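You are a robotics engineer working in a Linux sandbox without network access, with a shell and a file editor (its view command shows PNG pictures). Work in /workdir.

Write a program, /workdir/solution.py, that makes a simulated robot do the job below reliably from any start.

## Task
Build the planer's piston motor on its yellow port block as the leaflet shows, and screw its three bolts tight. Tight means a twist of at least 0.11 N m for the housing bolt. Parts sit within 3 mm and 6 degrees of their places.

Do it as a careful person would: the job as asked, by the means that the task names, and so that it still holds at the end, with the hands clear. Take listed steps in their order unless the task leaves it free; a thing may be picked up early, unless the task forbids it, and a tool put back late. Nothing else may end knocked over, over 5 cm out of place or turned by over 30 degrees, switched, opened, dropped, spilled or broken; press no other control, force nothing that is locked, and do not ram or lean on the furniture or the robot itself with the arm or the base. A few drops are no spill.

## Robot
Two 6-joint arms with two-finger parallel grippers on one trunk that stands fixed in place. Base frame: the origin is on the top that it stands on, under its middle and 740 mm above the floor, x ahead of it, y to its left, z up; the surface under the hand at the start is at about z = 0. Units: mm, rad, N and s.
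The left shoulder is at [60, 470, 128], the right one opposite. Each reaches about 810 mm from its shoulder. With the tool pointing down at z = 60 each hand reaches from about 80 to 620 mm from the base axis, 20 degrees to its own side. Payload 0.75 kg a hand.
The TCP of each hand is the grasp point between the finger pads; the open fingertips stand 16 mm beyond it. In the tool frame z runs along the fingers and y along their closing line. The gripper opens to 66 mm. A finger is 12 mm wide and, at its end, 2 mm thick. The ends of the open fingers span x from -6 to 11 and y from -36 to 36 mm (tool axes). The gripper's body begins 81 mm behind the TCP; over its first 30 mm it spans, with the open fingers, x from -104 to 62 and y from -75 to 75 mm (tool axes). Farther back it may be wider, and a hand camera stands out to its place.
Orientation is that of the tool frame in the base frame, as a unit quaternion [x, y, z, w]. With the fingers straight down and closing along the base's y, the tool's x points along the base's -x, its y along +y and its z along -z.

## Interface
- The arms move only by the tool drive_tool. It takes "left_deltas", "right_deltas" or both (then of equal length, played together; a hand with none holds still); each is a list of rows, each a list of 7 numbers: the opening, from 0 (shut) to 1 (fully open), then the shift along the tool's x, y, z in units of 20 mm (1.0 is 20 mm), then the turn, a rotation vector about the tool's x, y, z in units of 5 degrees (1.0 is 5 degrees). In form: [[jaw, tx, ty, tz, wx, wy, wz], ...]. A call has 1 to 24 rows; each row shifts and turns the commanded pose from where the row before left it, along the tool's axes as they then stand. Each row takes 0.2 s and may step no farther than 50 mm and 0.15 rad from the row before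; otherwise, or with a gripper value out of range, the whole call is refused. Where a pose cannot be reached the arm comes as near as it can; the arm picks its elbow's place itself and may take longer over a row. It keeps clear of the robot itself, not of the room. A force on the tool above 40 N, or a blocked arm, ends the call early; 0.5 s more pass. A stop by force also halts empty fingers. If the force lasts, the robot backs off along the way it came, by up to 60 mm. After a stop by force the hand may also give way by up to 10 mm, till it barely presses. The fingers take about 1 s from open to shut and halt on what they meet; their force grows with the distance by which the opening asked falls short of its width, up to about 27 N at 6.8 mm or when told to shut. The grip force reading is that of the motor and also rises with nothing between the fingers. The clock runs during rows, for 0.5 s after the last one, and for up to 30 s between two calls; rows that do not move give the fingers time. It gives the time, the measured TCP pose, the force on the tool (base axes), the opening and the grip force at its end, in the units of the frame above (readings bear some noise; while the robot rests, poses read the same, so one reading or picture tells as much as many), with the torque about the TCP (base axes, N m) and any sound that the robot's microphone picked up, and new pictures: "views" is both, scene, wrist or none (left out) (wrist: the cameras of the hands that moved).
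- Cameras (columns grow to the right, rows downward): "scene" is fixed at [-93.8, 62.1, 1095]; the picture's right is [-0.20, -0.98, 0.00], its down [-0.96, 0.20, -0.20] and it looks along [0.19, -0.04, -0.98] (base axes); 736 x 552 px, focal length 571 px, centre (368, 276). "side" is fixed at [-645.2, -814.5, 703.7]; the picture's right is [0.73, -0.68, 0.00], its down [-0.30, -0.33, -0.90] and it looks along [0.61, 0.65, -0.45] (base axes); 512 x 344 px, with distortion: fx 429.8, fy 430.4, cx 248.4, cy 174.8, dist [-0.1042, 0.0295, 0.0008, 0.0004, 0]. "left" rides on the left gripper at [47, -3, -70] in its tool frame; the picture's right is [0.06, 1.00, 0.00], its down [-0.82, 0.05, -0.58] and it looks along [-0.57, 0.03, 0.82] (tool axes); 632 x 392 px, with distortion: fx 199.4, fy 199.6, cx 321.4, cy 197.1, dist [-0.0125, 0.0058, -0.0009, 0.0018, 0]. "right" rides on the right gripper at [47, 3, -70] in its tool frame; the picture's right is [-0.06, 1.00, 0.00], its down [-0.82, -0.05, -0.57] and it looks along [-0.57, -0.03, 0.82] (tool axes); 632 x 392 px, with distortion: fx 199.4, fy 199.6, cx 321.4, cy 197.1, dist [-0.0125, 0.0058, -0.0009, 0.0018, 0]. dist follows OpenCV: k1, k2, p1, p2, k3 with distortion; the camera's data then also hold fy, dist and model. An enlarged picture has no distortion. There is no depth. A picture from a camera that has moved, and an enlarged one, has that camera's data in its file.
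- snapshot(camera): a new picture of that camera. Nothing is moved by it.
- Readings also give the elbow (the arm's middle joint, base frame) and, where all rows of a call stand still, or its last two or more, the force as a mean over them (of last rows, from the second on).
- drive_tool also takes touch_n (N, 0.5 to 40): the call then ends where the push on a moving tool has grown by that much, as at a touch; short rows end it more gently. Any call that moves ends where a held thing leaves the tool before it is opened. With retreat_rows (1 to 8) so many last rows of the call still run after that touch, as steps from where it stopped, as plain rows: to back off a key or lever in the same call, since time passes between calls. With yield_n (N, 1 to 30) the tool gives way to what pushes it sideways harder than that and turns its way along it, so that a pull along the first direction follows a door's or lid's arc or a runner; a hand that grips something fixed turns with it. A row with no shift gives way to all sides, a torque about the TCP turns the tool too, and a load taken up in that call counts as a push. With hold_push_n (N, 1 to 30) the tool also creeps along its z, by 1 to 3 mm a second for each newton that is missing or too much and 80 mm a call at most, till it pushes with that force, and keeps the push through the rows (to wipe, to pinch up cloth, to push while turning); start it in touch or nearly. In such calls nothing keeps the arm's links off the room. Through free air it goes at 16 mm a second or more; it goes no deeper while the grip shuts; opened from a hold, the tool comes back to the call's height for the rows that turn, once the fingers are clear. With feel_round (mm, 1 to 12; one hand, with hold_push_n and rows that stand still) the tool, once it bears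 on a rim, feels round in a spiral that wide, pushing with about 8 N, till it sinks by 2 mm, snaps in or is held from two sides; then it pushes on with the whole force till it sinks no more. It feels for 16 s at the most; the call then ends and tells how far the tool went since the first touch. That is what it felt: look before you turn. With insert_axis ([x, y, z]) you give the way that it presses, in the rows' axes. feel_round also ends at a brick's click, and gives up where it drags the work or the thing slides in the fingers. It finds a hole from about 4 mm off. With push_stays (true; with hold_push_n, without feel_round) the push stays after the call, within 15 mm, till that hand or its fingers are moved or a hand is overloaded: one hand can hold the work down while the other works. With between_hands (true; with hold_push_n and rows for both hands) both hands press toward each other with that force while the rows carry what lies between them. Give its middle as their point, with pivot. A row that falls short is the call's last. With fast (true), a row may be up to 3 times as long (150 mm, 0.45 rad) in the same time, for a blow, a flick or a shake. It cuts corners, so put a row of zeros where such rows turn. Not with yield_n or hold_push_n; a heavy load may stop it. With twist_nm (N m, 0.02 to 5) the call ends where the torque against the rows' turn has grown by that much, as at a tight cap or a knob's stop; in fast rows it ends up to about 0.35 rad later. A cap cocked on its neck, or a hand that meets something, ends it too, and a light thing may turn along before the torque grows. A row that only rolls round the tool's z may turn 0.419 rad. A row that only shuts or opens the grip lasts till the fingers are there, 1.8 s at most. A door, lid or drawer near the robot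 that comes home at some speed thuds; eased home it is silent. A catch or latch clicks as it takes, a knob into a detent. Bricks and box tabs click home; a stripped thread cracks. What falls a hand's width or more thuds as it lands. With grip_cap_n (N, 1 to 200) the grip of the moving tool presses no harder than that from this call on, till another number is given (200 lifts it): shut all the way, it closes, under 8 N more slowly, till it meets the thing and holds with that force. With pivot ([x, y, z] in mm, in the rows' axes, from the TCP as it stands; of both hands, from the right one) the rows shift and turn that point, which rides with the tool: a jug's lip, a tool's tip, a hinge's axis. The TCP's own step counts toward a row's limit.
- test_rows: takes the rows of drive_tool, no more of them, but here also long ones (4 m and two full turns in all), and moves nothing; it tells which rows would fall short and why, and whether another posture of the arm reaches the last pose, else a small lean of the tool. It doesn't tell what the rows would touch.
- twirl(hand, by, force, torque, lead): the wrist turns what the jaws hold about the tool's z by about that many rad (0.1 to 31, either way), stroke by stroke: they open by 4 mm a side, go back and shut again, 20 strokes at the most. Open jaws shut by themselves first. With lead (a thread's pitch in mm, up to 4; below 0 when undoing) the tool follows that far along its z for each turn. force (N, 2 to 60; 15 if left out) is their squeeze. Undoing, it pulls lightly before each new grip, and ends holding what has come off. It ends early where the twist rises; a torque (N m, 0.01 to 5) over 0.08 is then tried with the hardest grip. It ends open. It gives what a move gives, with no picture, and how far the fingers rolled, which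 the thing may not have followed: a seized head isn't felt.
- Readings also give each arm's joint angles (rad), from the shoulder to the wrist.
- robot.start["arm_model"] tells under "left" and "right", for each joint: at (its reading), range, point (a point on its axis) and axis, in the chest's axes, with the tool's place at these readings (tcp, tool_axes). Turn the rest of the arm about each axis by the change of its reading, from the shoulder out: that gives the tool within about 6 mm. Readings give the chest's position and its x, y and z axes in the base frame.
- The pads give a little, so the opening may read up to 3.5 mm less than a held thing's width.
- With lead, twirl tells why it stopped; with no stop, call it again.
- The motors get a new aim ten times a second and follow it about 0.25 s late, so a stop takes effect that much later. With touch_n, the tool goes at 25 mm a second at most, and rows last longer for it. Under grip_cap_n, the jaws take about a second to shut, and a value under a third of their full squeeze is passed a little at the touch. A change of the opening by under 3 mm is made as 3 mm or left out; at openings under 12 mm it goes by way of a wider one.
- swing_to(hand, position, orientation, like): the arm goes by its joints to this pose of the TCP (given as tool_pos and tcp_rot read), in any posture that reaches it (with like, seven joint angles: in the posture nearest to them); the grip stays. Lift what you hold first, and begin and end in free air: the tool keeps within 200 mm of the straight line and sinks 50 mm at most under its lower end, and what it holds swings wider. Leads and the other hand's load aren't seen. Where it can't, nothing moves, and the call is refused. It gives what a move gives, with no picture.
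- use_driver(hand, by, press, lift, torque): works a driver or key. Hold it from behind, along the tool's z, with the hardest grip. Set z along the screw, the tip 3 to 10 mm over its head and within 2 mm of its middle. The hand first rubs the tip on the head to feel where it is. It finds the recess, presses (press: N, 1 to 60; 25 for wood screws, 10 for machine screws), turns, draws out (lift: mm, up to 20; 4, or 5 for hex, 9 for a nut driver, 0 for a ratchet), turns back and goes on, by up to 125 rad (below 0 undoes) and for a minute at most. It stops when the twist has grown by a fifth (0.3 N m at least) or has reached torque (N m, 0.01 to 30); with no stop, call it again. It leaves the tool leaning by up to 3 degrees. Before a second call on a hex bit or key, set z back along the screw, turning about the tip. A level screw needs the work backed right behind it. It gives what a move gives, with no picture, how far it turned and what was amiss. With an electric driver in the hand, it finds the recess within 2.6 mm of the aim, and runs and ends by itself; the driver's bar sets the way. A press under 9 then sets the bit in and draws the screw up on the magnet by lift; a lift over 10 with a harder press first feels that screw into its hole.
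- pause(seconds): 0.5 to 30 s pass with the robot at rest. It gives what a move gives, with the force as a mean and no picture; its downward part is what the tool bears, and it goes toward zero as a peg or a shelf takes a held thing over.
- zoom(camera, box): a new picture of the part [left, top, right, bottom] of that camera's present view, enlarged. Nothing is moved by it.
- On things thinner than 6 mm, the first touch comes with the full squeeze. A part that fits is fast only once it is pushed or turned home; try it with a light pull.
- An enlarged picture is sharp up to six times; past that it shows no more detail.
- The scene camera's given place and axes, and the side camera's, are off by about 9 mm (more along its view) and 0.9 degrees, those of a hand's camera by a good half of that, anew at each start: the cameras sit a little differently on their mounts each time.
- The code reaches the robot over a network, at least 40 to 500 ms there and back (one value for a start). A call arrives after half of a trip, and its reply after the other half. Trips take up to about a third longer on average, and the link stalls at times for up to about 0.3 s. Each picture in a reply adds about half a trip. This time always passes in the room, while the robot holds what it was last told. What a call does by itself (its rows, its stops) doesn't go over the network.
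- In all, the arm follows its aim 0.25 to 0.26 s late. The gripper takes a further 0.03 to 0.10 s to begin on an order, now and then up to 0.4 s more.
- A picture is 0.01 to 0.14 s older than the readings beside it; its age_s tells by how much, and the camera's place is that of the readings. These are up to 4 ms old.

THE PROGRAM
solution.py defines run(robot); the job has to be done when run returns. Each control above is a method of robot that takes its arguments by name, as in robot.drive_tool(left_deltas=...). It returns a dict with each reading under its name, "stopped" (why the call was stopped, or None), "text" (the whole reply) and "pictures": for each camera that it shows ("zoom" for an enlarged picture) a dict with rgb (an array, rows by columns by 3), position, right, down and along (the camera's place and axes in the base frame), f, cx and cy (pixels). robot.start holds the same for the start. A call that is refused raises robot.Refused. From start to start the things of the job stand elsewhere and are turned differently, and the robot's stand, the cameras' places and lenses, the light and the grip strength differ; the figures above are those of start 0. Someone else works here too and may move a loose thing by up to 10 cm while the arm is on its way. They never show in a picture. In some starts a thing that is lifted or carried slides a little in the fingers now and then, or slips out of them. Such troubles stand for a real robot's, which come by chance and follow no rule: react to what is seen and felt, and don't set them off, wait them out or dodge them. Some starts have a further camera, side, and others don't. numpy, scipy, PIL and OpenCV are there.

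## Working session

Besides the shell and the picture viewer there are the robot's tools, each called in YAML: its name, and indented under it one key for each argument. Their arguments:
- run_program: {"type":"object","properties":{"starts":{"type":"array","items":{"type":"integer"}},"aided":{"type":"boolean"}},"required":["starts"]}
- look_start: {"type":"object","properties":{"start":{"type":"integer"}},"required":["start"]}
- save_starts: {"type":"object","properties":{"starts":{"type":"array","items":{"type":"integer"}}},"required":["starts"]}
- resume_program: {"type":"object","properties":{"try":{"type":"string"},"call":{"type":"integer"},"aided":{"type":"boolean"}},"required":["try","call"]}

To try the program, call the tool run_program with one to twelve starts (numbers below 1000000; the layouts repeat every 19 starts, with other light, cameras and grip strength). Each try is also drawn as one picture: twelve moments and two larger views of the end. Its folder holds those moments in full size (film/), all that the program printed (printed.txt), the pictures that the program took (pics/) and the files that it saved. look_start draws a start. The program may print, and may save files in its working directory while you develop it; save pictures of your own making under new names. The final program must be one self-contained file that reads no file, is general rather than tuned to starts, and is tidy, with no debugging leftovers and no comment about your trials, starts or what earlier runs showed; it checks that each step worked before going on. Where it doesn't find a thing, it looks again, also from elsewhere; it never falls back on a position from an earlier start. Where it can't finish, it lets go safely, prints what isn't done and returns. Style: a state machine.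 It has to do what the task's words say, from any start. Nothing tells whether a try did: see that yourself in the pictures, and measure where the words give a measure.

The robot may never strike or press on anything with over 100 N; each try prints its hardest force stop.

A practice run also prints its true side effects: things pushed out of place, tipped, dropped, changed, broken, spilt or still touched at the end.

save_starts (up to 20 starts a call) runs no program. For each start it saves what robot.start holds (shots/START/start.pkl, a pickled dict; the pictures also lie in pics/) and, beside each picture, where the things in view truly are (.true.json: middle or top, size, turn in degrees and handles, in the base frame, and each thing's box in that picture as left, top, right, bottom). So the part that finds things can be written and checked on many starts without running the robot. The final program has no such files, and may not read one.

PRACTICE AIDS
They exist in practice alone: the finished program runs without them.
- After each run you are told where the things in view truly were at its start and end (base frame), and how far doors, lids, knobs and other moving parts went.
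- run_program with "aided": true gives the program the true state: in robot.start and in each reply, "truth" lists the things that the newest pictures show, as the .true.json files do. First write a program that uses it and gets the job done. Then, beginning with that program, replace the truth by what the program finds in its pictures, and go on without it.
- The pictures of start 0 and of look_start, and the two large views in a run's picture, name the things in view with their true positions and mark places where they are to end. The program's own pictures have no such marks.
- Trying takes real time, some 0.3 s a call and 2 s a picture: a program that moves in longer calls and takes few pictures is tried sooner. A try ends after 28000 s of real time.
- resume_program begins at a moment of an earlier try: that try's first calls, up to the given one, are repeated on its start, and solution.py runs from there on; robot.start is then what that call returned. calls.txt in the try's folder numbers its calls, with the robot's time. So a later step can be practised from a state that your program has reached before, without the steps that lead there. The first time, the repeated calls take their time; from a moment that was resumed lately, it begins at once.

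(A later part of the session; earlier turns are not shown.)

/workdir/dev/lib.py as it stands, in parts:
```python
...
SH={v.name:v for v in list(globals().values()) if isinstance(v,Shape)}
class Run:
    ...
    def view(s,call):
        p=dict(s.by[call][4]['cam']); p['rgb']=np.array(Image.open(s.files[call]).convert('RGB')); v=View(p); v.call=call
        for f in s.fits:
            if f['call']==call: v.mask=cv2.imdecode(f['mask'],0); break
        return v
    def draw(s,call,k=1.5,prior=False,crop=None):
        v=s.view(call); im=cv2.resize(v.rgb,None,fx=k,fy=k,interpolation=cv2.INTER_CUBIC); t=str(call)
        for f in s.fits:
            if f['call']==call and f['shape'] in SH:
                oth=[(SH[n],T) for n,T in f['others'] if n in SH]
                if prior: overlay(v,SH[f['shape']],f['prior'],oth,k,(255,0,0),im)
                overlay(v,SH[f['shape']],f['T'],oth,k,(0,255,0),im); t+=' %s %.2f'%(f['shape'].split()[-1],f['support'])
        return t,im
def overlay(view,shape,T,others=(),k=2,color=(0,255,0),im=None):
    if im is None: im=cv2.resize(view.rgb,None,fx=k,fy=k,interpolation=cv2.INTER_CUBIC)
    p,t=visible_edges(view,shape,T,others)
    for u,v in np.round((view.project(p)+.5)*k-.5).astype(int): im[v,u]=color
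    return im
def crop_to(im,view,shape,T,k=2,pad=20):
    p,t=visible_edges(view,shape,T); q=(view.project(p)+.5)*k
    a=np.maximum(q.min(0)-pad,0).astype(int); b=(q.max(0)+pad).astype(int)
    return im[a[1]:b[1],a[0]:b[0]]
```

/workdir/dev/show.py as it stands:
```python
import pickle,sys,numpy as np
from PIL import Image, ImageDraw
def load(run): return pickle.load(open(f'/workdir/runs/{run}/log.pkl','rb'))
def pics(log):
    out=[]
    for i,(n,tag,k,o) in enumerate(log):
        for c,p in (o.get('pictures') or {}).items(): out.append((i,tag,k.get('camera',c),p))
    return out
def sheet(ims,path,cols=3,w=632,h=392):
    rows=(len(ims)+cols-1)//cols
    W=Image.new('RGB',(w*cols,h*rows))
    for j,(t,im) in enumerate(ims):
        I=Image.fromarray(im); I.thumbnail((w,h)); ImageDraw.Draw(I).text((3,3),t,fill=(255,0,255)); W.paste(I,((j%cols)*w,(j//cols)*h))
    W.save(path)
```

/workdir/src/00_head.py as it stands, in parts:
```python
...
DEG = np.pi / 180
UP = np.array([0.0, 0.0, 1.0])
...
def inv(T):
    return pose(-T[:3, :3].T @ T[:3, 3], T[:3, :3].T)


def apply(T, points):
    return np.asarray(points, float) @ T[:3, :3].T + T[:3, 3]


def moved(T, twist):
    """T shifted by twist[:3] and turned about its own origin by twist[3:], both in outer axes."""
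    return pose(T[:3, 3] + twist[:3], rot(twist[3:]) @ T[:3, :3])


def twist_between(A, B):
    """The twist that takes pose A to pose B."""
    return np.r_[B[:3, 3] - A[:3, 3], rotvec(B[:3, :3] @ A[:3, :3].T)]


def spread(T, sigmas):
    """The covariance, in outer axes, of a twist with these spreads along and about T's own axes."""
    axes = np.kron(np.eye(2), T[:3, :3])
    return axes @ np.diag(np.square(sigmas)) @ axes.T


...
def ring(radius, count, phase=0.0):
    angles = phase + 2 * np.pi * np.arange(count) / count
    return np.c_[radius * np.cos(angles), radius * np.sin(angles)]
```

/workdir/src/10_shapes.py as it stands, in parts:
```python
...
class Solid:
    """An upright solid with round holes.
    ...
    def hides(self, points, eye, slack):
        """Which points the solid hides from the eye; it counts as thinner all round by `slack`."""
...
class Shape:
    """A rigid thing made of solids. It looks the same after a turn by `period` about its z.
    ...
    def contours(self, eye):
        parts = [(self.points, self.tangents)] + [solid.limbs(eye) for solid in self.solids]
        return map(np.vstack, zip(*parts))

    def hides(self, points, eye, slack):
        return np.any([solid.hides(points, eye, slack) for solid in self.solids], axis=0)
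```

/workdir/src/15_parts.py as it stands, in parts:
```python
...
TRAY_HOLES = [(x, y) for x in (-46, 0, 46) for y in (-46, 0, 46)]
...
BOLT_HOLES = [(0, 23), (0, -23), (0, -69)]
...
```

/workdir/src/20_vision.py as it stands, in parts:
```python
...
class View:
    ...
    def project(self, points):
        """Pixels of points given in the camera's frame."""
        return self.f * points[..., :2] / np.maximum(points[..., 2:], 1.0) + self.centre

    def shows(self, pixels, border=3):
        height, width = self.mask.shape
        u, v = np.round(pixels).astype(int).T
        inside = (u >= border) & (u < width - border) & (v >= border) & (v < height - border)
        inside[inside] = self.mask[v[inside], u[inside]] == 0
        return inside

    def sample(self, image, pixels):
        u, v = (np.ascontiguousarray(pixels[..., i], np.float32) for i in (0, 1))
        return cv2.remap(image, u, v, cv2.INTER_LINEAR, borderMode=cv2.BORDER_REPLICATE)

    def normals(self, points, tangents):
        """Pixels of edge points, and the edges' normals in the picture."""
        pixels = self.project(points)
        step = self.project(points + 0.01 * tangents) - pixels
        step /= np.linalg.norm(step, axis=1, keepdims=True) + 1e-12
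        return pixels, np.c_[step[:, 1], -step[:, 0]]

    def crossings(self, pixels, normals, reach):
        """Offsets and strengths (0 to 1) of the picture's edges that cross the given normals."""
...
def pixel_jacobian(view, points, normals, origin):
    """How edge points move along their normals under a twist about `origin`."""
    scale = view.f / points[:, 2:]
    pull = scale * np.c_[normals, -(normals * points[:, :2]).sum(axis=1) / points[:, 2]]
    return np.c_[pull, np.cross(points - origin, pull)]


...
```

View /workdir/pics/c1.png

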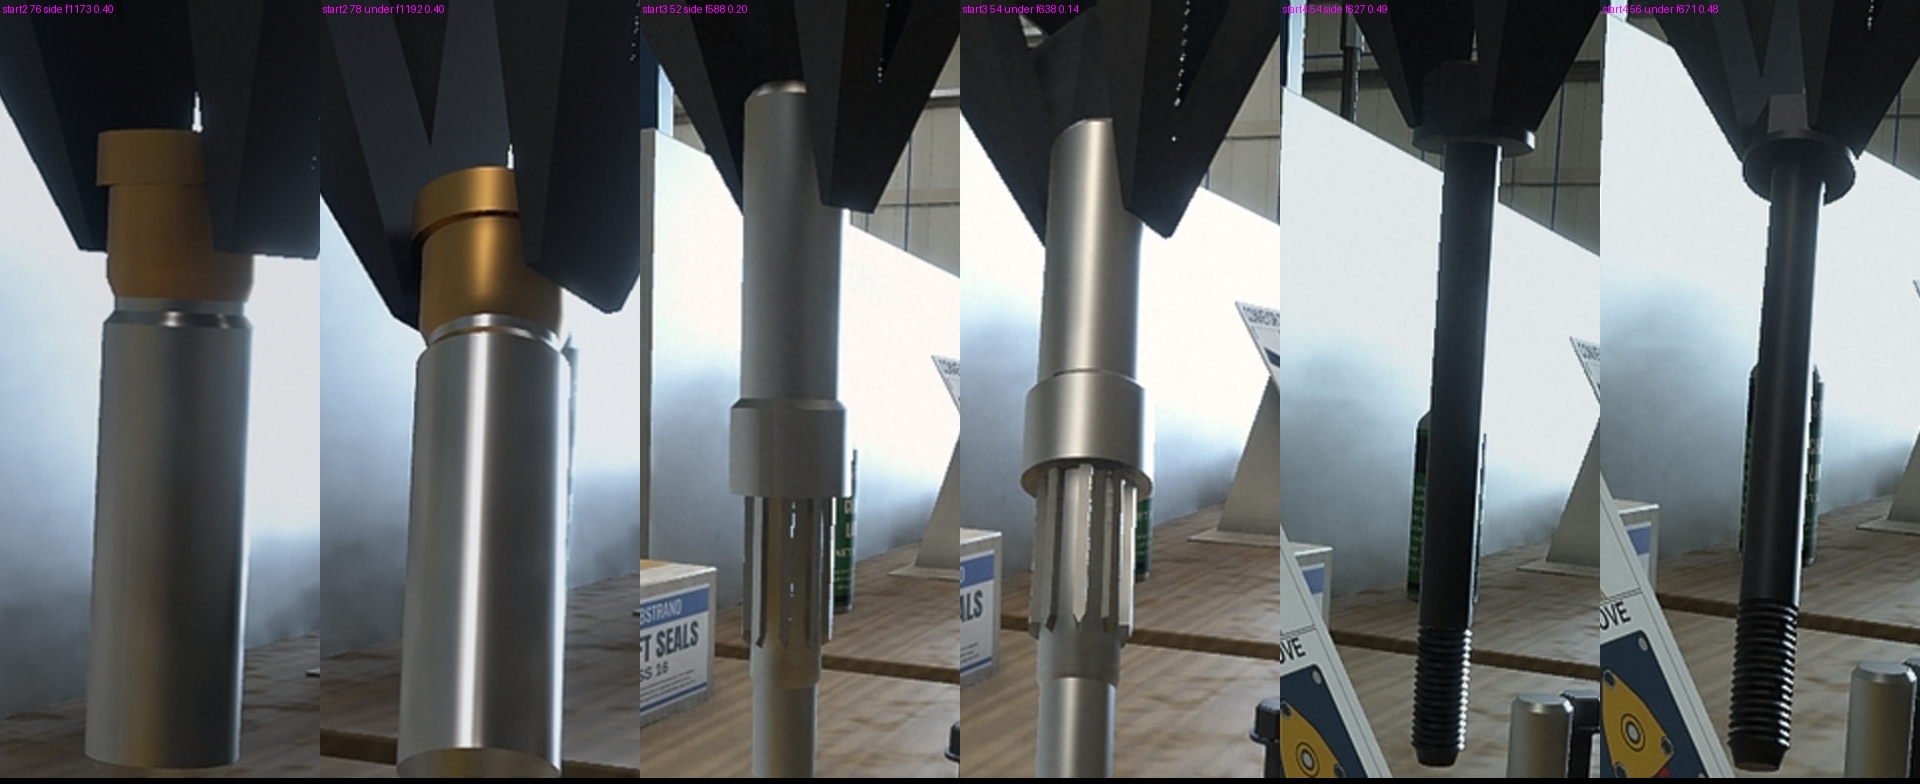

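```bash
cd /workdir && cat >> dev/lib.py <<'E'
def rectify(v,T,w,z0,z1,k=8,gain=1.0):
    """view resampled on the plane through the part's axis that faces the camera, with a mm grid"""
    eye=inv(T)[:3,3]; d=eye[:2]/np.hypot(*eye[:2]); side=np.array([-d[1],d[0],0])
    xs=np.arange(-w,w,1/k); zs=np.arange(z1,z0,-1/k); P=xs[None,:,None]*side+zs[:,None,None]*UP
    im=v.sample(v.rgb,v.project(apply(T,P))); im=(255*(im/255.)**(1/gain)).astype('u1')
    for z in range(int(np.ceil(z0)),int(z1)):
        y=int((z1-z)*k); im[y,:(16 if z%5==0 else 6)]=(255,0,0); im[y,-(16 if z%5==0 else 6):]=(255,0,0)
        if z%5==0:
            im[y,::4]=(255,0,0); cv2.putText(im,str(z),(17,y+4),0,.4,(255,0,255))
    for x in range(-int(w)+1,int(w)):
        u=int((x+w)*k); im[::(4 if x%5==0 else 10**9),u]=(0,255,0)
        for z in range(int(z0)//10*10+10,int(z1),10): y=int((z1-z)*k); im[max(y-3,0):y+3,u]=(0,255,0)
    return im,np.hypot(*eye[:2]),eye[2]
E
cat > dev/c7.py <<'E'
from lib import *
out=[]
for name,call,z1,k in (('013_start2',76,52,17),('013_start3',52,112,8.5),('013_start3',54,112,8.5),('013_start4',54,106,9)):
    r=Run(name); v=r.view(call); f=[f for f in r.fits if f['call']==call][0]
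    T=f['T'] if 'start3' not in name else f['prior']
    im,d,h=rectify(v,T,14,-4,z1,k,1.5); print(name,d,h,twist_between(f['prior'],f['T'])); out.append(im)
H=max(i.shape[0] for i in out); Image.fromarray(np.hstack([np.pad(i,((0,H-i.shape[0]),(0,4),(0,0))) for i in out])).save('/workdir/pics/c1.png')
E
python3 dev/c7.py
```

```text
Traceback (most recent call last):
  File "/workdir/dev/c7.py", line 6, in <module>
    im,d,h=rectify(v,T,14,-4,z1,k,1.5); print(name,d,h,twist_between(f['prior'],f['T'])); out.append(im)
           ~~~~~~~^^^^^^^^^^^^^^^^^^^^
  File "/workdir/dev/lib.py", line 41, in rectify
    y=int((z1-z)*k); im[y,:(16 if z%5==0 else 6)]=(255,0,0); im[y,-(16 if z%5==0 else 6):]=(255,0,0)
                     ~~^^^^^^^^^^^^^^^^^^^^^^^^^^
IndexError: index 952 is out of bounds for axis 0 with size 952
```

View /workdir/pics/c1.png

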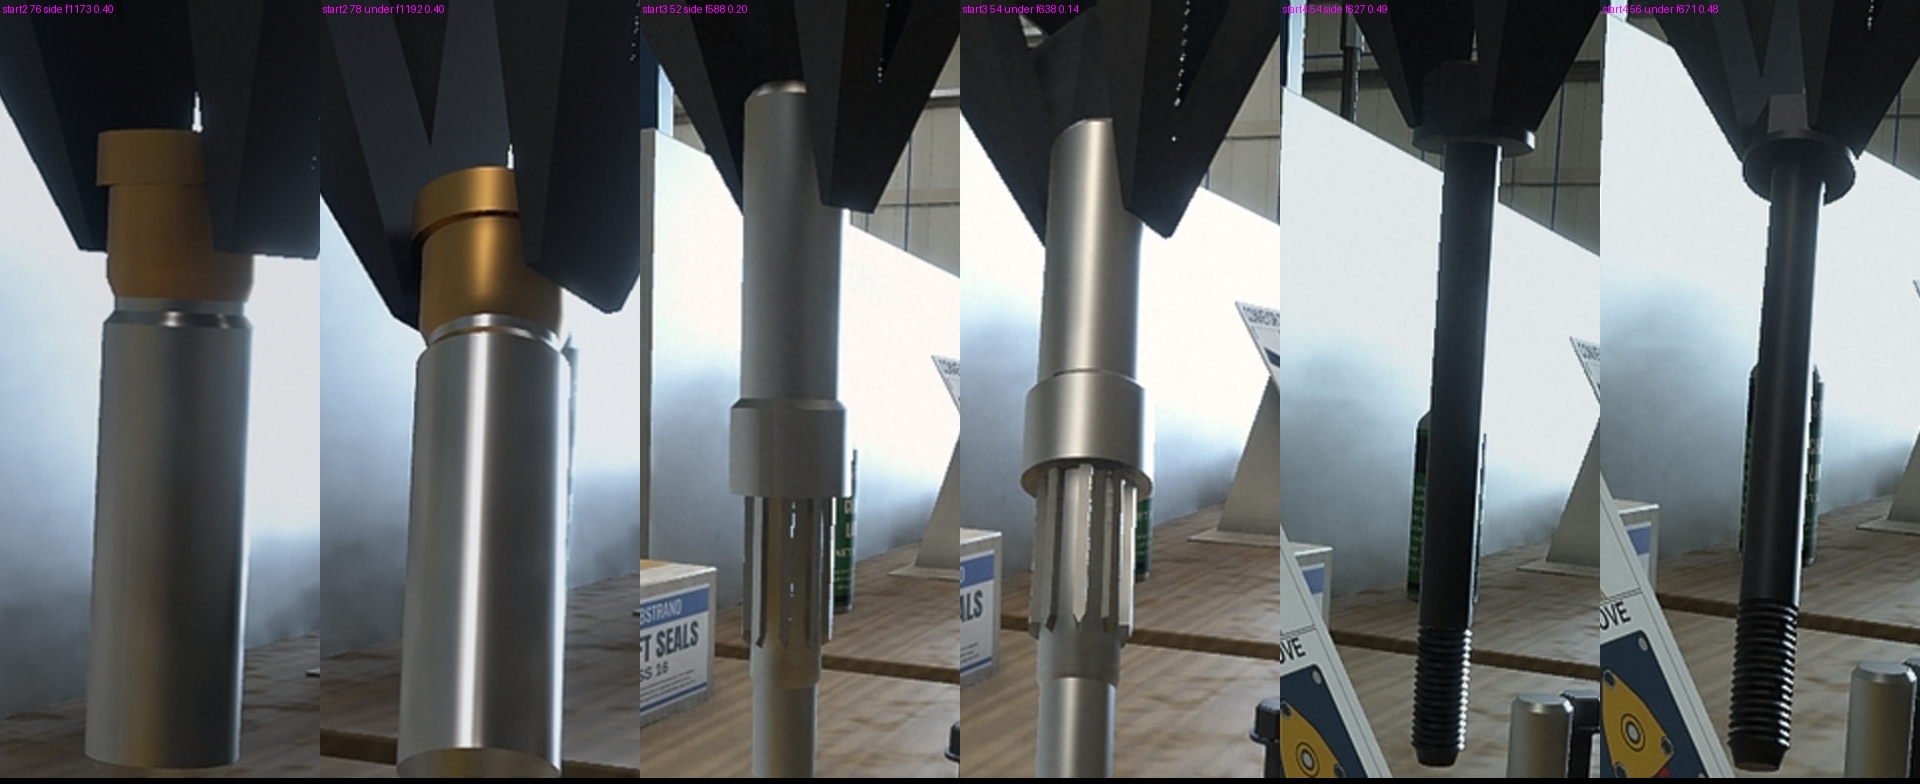

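```bash
cd /workdir && sed -i 's/for z in range(int(np.ceil(z0)),int(z1)):/for z in range(int(z0)+1,int(z1)):/' dev/lib.py && sed -i 's/rectify(v,T,14,-4,z1,k,1.5)/rectify(v,T,14,-4 if "start3" not in name else -15,z1,k,1.5)/' dev/c7.py && python3 dev/c7.py
```

```text
013_start2 190.22776780844424 30.326155837137417 [ 2.53 -5.49  9.75  0.01 -0.   -0.01]
013_start3 184.00410882391154 54.774654798688175 [ 4.11 -1.54  3.47 -0.01 -0.   -0.02]
013_start3 163.47271545077302 -32.91692714018555 [ 0.45 -0.93  2.37  0.   -0.01  0.02]
013_start4 195.5109199296746 49.65358768838352 [ 3.69 -1.63 11.22  0.01  0.    0.  ]
```

View /workdir/pics/c1.png

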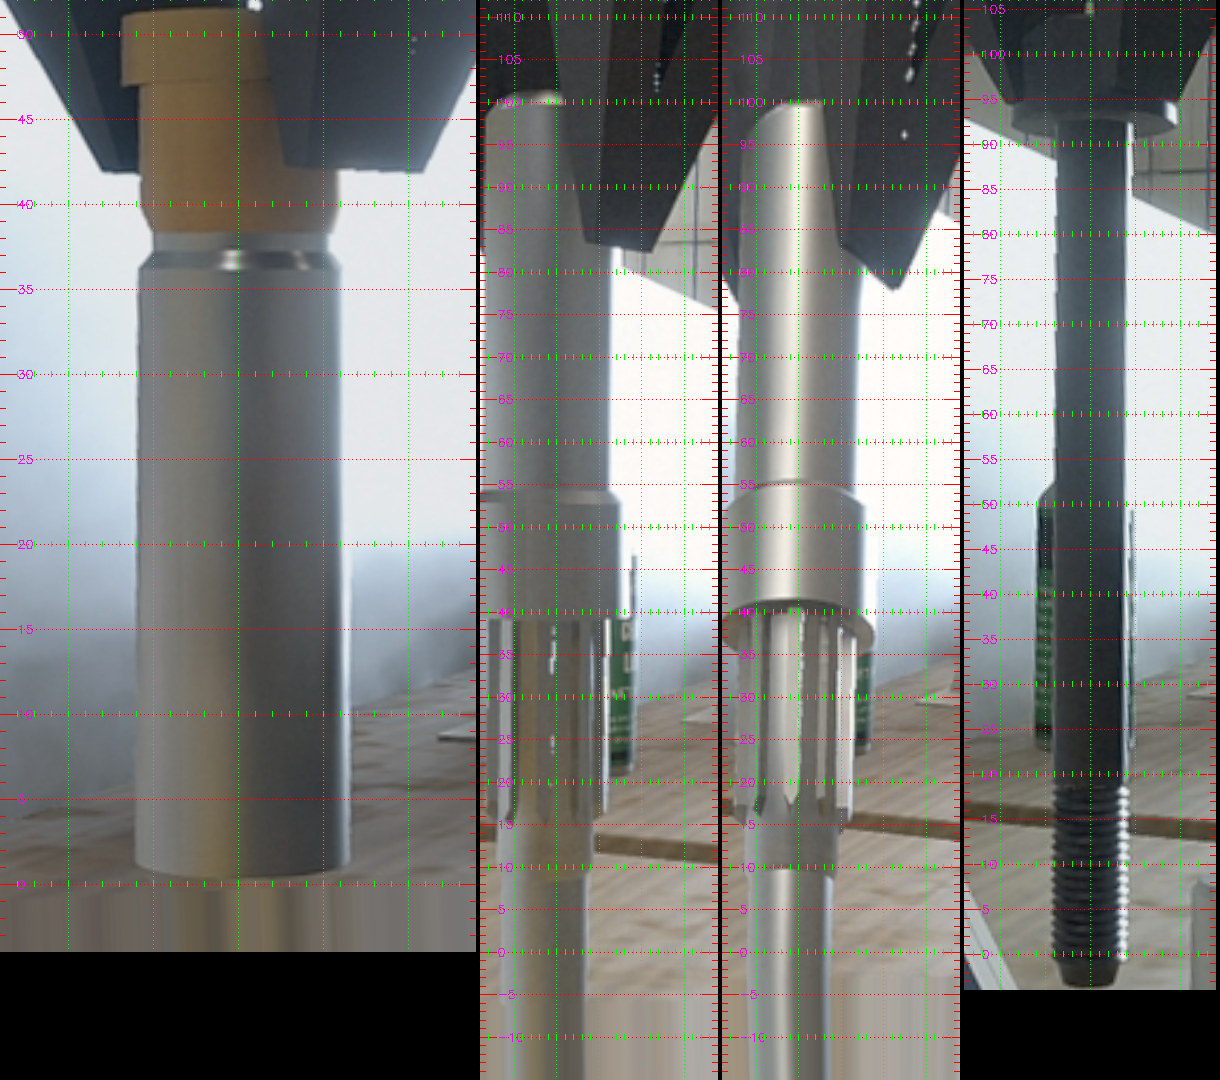

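```bash
cd /workdir && cat > dev/c8.py <<'E'
from lib import *
ims=[]
for name,shapes,pick in (('008_start0',['ball guide'],[1,2,3]),('013_start0',['valve plate'],[-8,-7]),('013_start1',['thrust plate'],[-8]),('013_start2',['piston tray','bolt stand'],[-4,-3,-2])):
    r=Run(name); calls=sorted({f['call'] for f in r.fits if f['shape'] in shapes and r.by[f['call']][3]['camera']!='scene'}); print(name,calls)
    for i in pick:
        t,im=r.draw(calls[i],1); ims.append((t,r.view(calls[i]).rgb if shapes[0]=='ball guide' else im))
sheet(ims,'/workdir/pics/c1.png',3,632,392)
E
python3 dev/c8.py
```

```text
008_start0 [112, 114, 121]Traceback (most recent call last):
  File "/workdir/dev/c8.py", line 6, in <module>
    t,im=r.draw(calls[i],1); ims.append((t,r.view(calls[i]).rgb if shapes[0]=='ball guide' else im))
                ~~~~~^^^
IndexError: list index out of range
```

```bash
cd /workdir && sed -i 's/\[1,2,3\]/[0,1,2]/' dev/c8.py && python3 dev/c8.py
```

```text
008_start0 [112, 114, 121]
013_start0 [37, 39, 43, 47, 49, 51, 53, 55]
013_start1 [62, 64, 67, 70, 72, 74, 76, 78]
013_start2 [20, 22, 25, 27]
```

View /workdir/pics/c1.png

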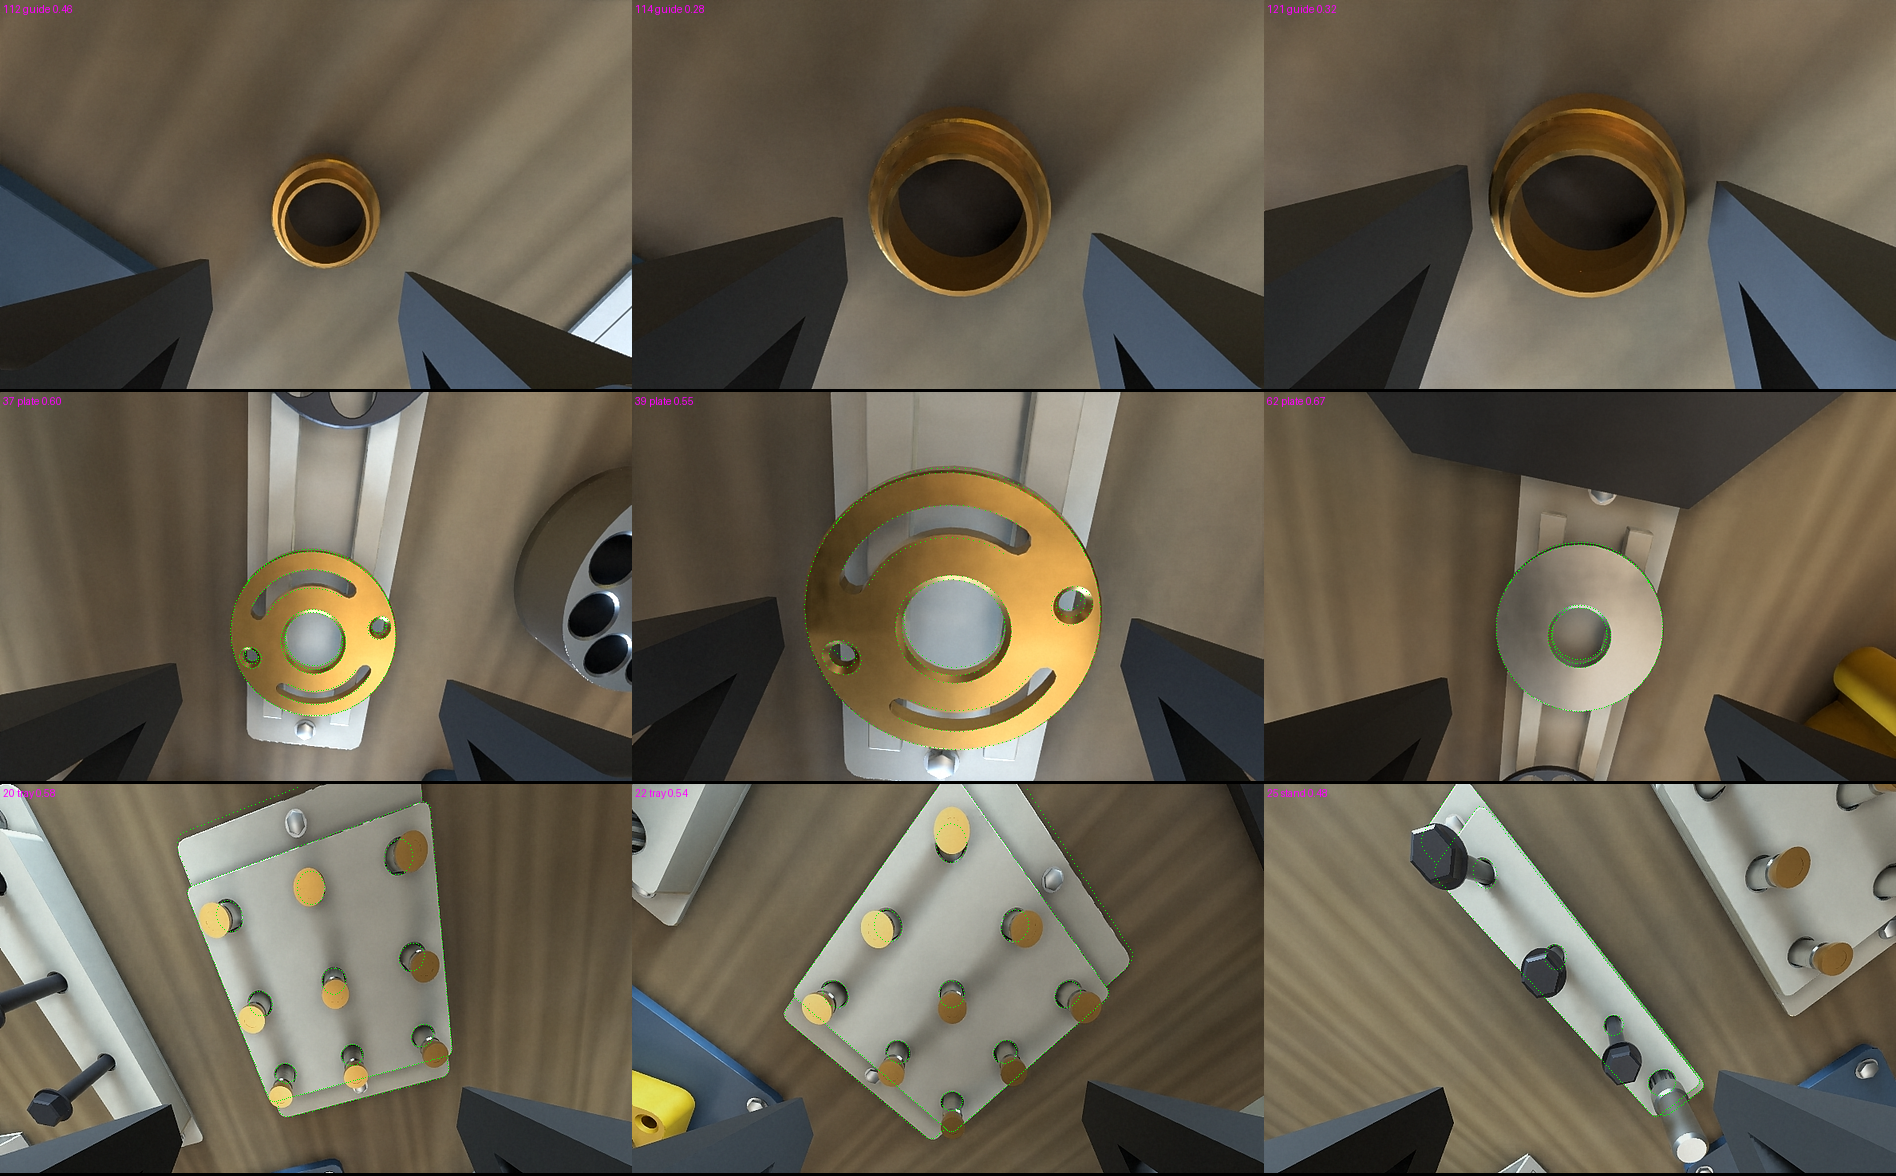

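```bash
cd /workdir && cat >> dev/lib.py <<'E'
def samples(runs,shape,least=0.2,cam=None,minf=0):
    out=[]
    for name in runs:
        r=Run(name)
        for f in r.fits:
            c=r.by[f['call']][3]['camera']
            if f['shape']==shape and f['support']>least and c!='scene' and r.by[f['call']][4]['cam']['f']>minf:
                out.append([r.view(f['call']),f['T'].copy(),[(SH[n],T) for n,T in f['others'] if n in SH],name[:3]+name[9:]+':%d'%f['call'],f['prior']])
    return out
def bundle(make,p0,S,sigmas=(4,3,2,2,1.4,1.4,1,1,.8,.8),sp=1.5,pose_sd=(10,10,10,.05,.05,.05),use_prior=False):
    names=list(p0); th=np.array([p0[k] for k in names],float); t0=th.copy(); n=len(th)
    for sigma in sigmas:
        sh=make(**dict(zip(names,th))); alt=[make(**dict(zip(names,th+1e-4*np.eye(n)[i]))) for i in range(n)]
        N=n+6*len(S); A=np.zeros((N,N)); b=np.zeros(N); A[:n,:n]=np.eye(n)/sp**2; b[:n]=(t0-th)/sp**2; sup=[]
        for k,s in enumerate(S):
            v,T,oth=s[:3]; eye=inv(T)[:3,3]; P,Tn=sh.contours(eye); pts=apply(T,P); keep=np.flatnonzero((pts[:,2]>10)&v.shows(v.project(pts)))
            for (sc,pl),sl in [(o,-1.0) for o in oth]+[((sh,T),0.12)]:
                bk=inv(pl); keep=keep[~sc.hides(apply(bk,pts[keep]),bk[:3,3],sl)]
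            pts=pts[keep]; an,no=v.normals(pts,Tn[keep]@T[:3,:3].T); off,st=v.crossings(an,no,int(2.5*sigma+2))
            vo=st*np.exp(-.5*(off/sigma)**2); tot=vo.sum(1); pull=(vo*off).sum(1)/(tot+1e-9); w=tot/(tot+.25)/(6*sigma**2); sup.append(vo.max(1).mean())
            J=pixel_jacobian(v,pts,no,T[:3,3]); D=np.zeros((len(keep),n))
            for i,a in enumerate(alt):
                Q=list(a.contours(eye))[0]
                if len(Q)==len(P): D[:,i]=(J[:,:3]*((Q-P)[keep]@T[:3,:3].T)).sum(1)/1e-4
            idx=np.r_[np.arange(n),n+6*k+np.arange(6)]; M=np.c_[D,J]
            A[np.ix_(idx,idx)]+=M.T@(M*w[:,None]); b[idx]+=M.T@(w*pull)
            K=np.linalg.inv(spread(T,pose_sd)); A[np.ix_(idx[n:],idx[n:])]+=K
            if use_prior: b[idx[n:]]+=K@twist_between(T,s[4])
        d=np.linalg.solve(A,b)*1.3; th=th+d[:n]
        for k,s in enumerate(S): s[1]=moved(s[1],d[n+6*k:n+6*k+6])
    sd=np.sqrt(np.diag(np.linalg.inv(A))[:n]); print(' '.join('%s=%.2f(%.2f)'%x for x in zip(names,th,sd))); print(' support',np.array(sup))
    return make(**dict(zip(names,th))),dict(zip(names,th))
def show_fits(sh,S,path='/workdir/pics/c1.png',cols=3,w=632,h=392,k=2):
    sheet([(s[3],crop_to(overlay(s[0],sh,s[1],s[2],k),s[0],sh,s[1],k)) for s in S],path,cols,w,h)
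E
cat > dev/c9.py <<'E'
from lib import *
def tray(top,hr,hx,hy,bx,by,bz,cr,br,py):
    pis=[Solid([(6,4,False),(6,38.3,False),(5.8,43,False),(5.8,49,False),(7,49),(7,53)],discs=[(x,y,0)]) for x,y in TRAY_HOLES]
    return Shape('t',[Solid([(0,0,False),(0,bz)],discs=[(x,y,br) for x in (-bx+br,bx-br) for y in (-by+br,by-br)],spacing=2),
      Solid([(0,bz,False),(0,top)],[(TRAY_HOLES,[(hr,4,False),(hr,top)])],[(x,y,cr) for x in (-hx+cr,hx-cr) for y in (-hy+cr,hy-cr)],spacing=1.5)]+pis)
runs=['013_start%d'%i for i in range(5)]
S=samples(runs,'piston tray'); 
for s in S: s[2]=[]
sh,p=bundle(tray,dict(top=19.5,hr=7,hx=63.5,hy=63.5,bx=63.5,by=86,bz=3,cr=4,br=6,py=0),S,sigmas=(8,6,5,4,3,3,2,2,1.4,1.4,1,1,.8,.8),sp=4)
print(np.array([twist_between(s[4],s[1])[:3]@s[4][:3,:3] for s in S]).T)
S1=S[:2]
def stand(top,r1,r2,hx,y0,y1,bx,b0,b1,bz,cr,br,ys,bt,hr,fz,fr,sr,st):
    bolts=[s for x,y in BOLT_HOLES for s in (Solid([(3.8,4,False),(3.8,fz-1.5,False),(fr,fz-1.5,False),(fr,fz)],discs=[(x,y,0)]),Solid([(0,fz,False),(0,bt)],discs=[(x+a,y+b,0) for a,b in ring(hr,6,PH)]))]
    return Shape('s',[Solid([(0,0,False),(0,bz)],discs=[(x,y,br) for x in (-bx+br,bx-br) for y in (b0+br,b1-br)],spacing=1.5),
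      Solid([(0,bz,False),(0,top)],[((0,ys),[(r1,4,False),(r1,top)]),(BOLT_HOLES,[(r2,4,False),(r2,top)])],[(x,y,cr) for x in (-hx+cr,hx-cr) for y in (y0+cr,y1-cr)],spacing=1.5),
      Solid([(sr,4,False),(sr,109.5,False),(st,111)],discs=[(0,ys,0)])]+bolts)
PH=0
S=samples(runs,'bolt stand',minf=0); S=[s for s in S if int(s[3].split(':')[1])<30]
for s in S: s[2]=[]
sh2,p=bundle(stand,dict(top=32,r1=8.5,r2=5.5,hx=18,y0=-86,y1=86,bx=18.5,b0=-105.5,b1=105.5,bz=3,cr=4,br=6,ys=69,bt=105,hr=7.5,fz=97.5,fr=8.5,sr=7.5,st=6),S,sigmas=(8,6,5,4,3,3,2,2,1.4,1.4,1,1,.8,.8),sp=4)
print(np.array([twist_between(s[4],s[1])[:3]@s[4][:3,:3] for s in S]).T)
sheet([(s[3],overlay(s[0],m,s[1],[],1.5)) for m,SS in ((sh,S1),(sh2,S[:2])) for s in SS],'/workdir/pics/c1.png',2,948,588)
E
time python3 dev/c9.py
```

```text
top=18.53(0.21) hr=7.36(0.03) hx=62.94(0.06) hy=62.82(0.05) bx=62.81(0.13) by=82.72(0.11) bz=4.95(0.38) cr=4.34(0.33) br=5.56(0.44) py=0.00(4.00)
 support [0.62 0.58 0.6  0.58 0.65 0.63 0.65 0.63 0.56 0.54]
[[ -0.75   0.27  -0.34  -1.03  -8.67  -0.8    6.26  -0.34  -0.01  -2.03]
 [  0.4   -0.92   0.    -0.26  -0.03  -0.12  -2.73   0.91   0.59  -1.83]
 [ -5.4    3.3   -4.64   3.07 -12.54   3.25  -5.44   3.43  -3.94   3.1 ]]
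top=34.73(0.39) r1=8.08(0.15) r2=5.08(0.06) hx=18.27(0.04) y0=-85.32(0.16) y1=88.28(0.31) bx=18.08(0.11) b0=-105.20(0.37) b1=104.46(0.72) bz=5.32(1.22) cr=4.82(0.43) br=5.68(0.51) ys=68.88(0.21) bt=96.47(0.41) hr=9.02(0.04) fz=96.31(0.36) fr=8.48(0.02) sr=8.08(0.04) st=7.13(0.10)
 support [0.51 0.56 0.5  0.58 0.49 0.56 0.47 0.57 0.47 0.55]
[[ 0.61 -0.23  0.83 -0.84 -0.05 -1.95  2.13 -1.5   0.74 -2.33]
 [ 4.57 -1.04  2.16  0.56  1.15 -0.28  5.66  1.12  1.87 -0.02]
 [ 5.04 -2.98  3.46 -1.95  5.57 -3.14  4.3  -3.29  2.62 -3.05]]
real	0m11.506s
user	0m11.498s
sys	0m0.152s
```

View /workdir/pics/c1.png

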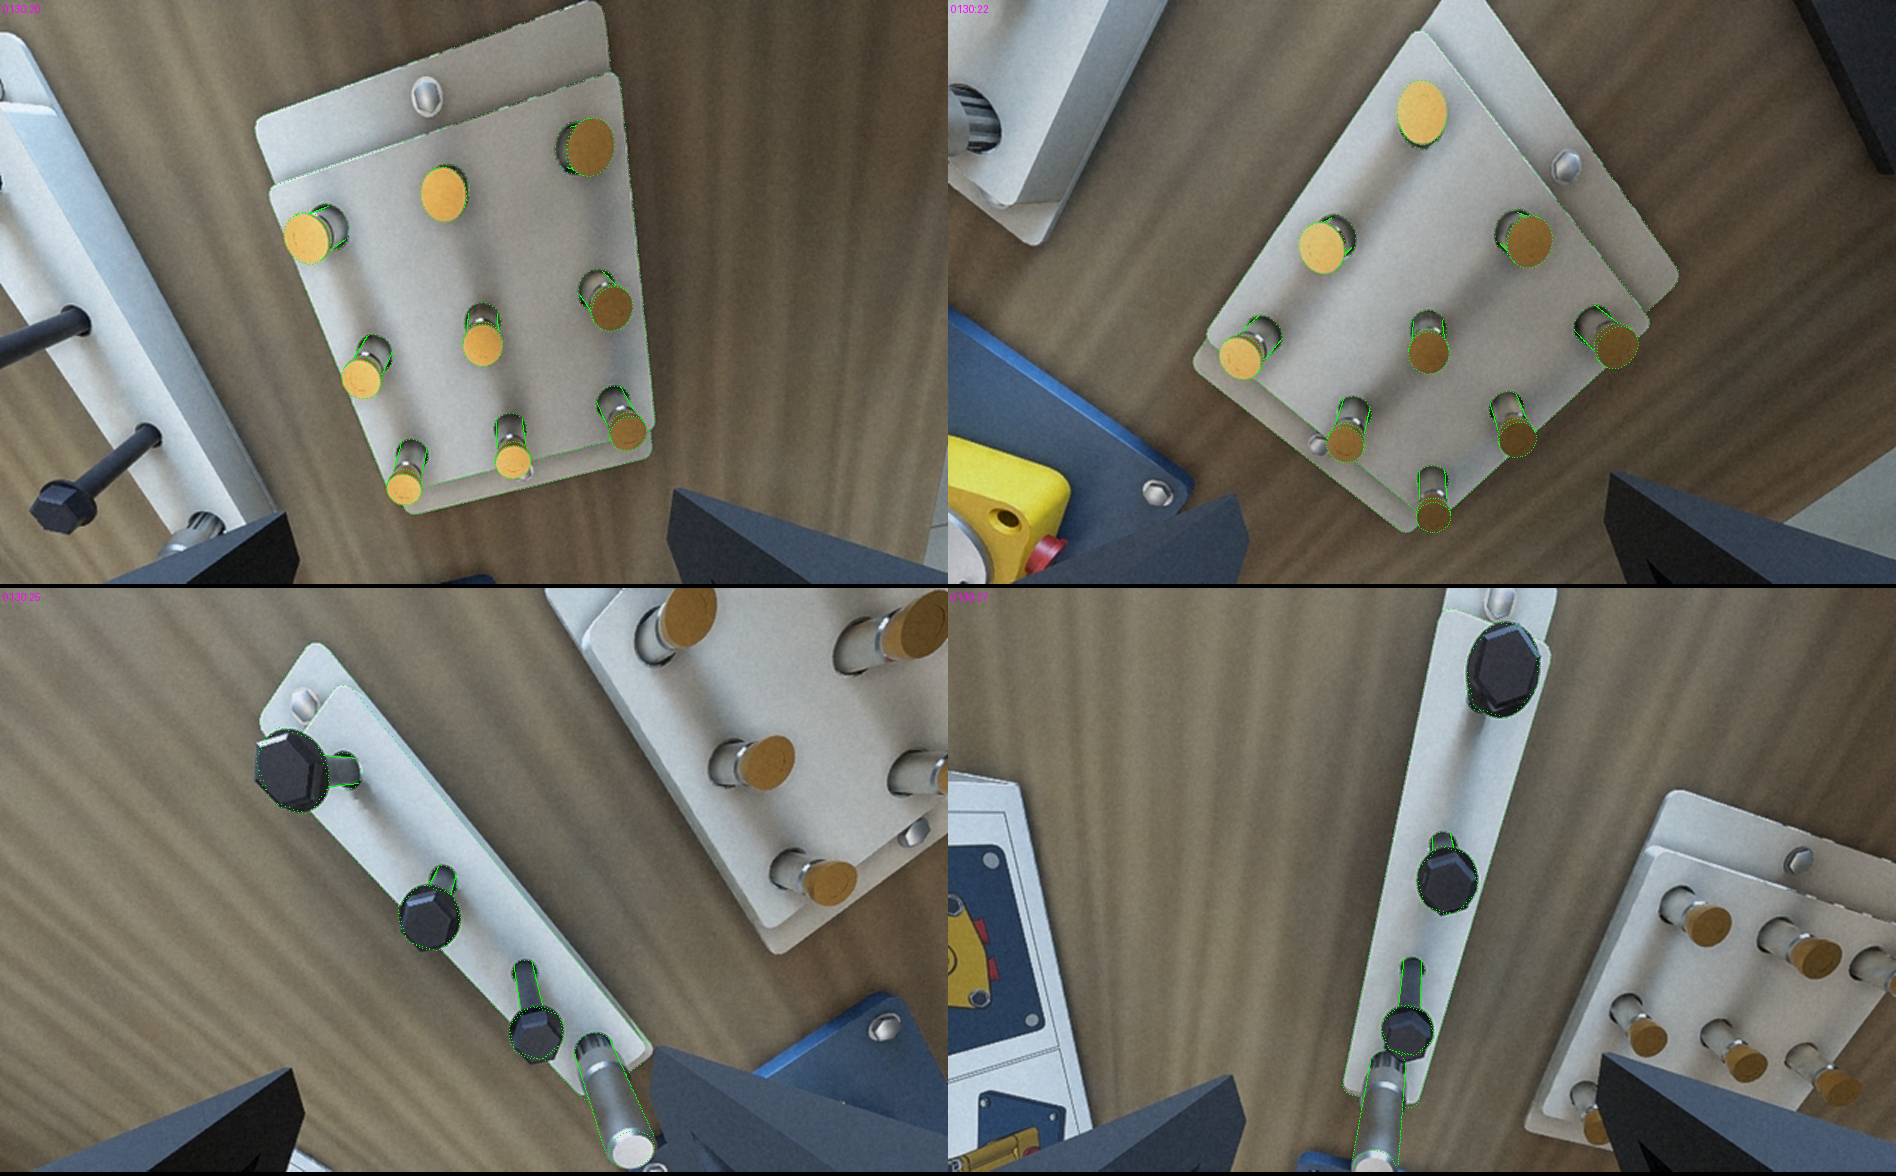

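```bash
cd /workdir && cat > dev/c9.py <<'E'
from lib import *
runs=['013_start%d'%i for i in range(5)]
def stand(top,r1,r2,hx,hy,bx,by,bz,bt,hr,fz,fr,sr,st,cr,c0,c1,k):
    bolts=[s for x,y in BOLT_HOLES for s in (Solid([(k,4,False),(k,fz-2,False),(fr,fz-2,False),(fr,fz)],discs=[(x,y,0)]),Solid([(0,fz,False),(0,bt-1),(-1,bt)],discs=[(x+a,y+b,0) for a,b in ring(hr,6,PH)]))]
    return Shape('s',[Solid([(0,0,False),(0,bz)],discs=[(x,y,5) for x in (-bx+5,bx-5) for y in (-by+5,by-5)],spacing=1.5),
      Solid([(0,bz,False),(0,top)],[((0,69),[(r1,4,False),(r1,top)]),(BOLT_HOLES,[(r2,4,False),(r2,top)])],[(x,y,4) for x in (-hx+4,hx-4) for y in (-hy+4,hy-4)],spacing=1.5),
      Solid([(7.3,4,False),(7.3,c0,False),(cr,c0),(cr,c1),(sr,c1+1.5,False),(sr,109.5),(st,111)],discs=[(0,69,0)])]+bolts)
PH=30*DEG
S=samples(runs,'bolt stand',minf=0); print([s[3] for s in S])
for s in S: s[2]=[]
S=[s for s in S if int(s[3].split(':')[1])<42]
sh2,p=bundle(stand,dict(top=34,r1=8.1,r2=5.1,hx=18,hy=86.5,bx=18,by=105,bz=4,bt=104,hr=7.5,fz=96.5,fr=8.5,sr=8,st=6.5,cr=9.5,c0=45,c1=60,k=3.8),S,sigmas=(5,4,3,3,2,2,1.4,1.4,1,1,.8,.8),sp=3)
print(np.array([twist_between(s[4],s[1])[:3]@s[4][:3,:3] for s in S]).T)
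r=Run('013_start3'); calls=[f['call'] for f in r.fits if f['shape']=='drive shaft']; print(calls)
sheet([(s[3],overlay(s[0],sh2,s[1],[],1.5)) for s in (S[0],S[-1])]+[r.draw(c,1.5) for c in (calls[0],calls[4])],'/workdir/pics/c1.png',2,948,588)
E
time python3 dev/c9.py
```

```text
['0130:25', '0130:27', '0131:25', '0131:27', '0132:25', '0132:27', '0133:25', '0133:27', '0134:25', '0134:27', '0134:38']
top=34.11(0.26) r1=8.21(0.10) r2=5.12(0.05) hx=18.14(0.03) hy=84.99(0.12) bx=18.18(0.06) by=105.31(0.26) bz=3.01(0.68) bt=103.73(0.16) hr=7.60(0.02) fz=94.51(0.19) fr=8.45(0.02) sr=7.96(0.04) st=6.48(0.08) cr=9.40(0.06) c0=50.72(0.33) c1=63.97(0.30) k=3.86(0.02)
 support [0.61 0.62 0.6  0.62 0.57 0.64 0.6  0.65 0.55 0.58 0.52]
[[ 0.46 -0.02  0.89 -0.7   0.24 -1.79  2.36 -1.3   0.6  -2.17  2.51]
 [ 4.4  -0.93  1.93  0.47  0.89 -0.29  5.44  0.8   1.61  0.12  0.06]
 [ 6.06 -0.65  4.18 -0.51  6.47 -0.78  5.21 -1.02  3.34 -1.01 -2.87]]
[38, 40, 43, 46, 48, 50, 52, 54]
real	0m5.832s
user	0m5.927s
sys	0m0.095s
```

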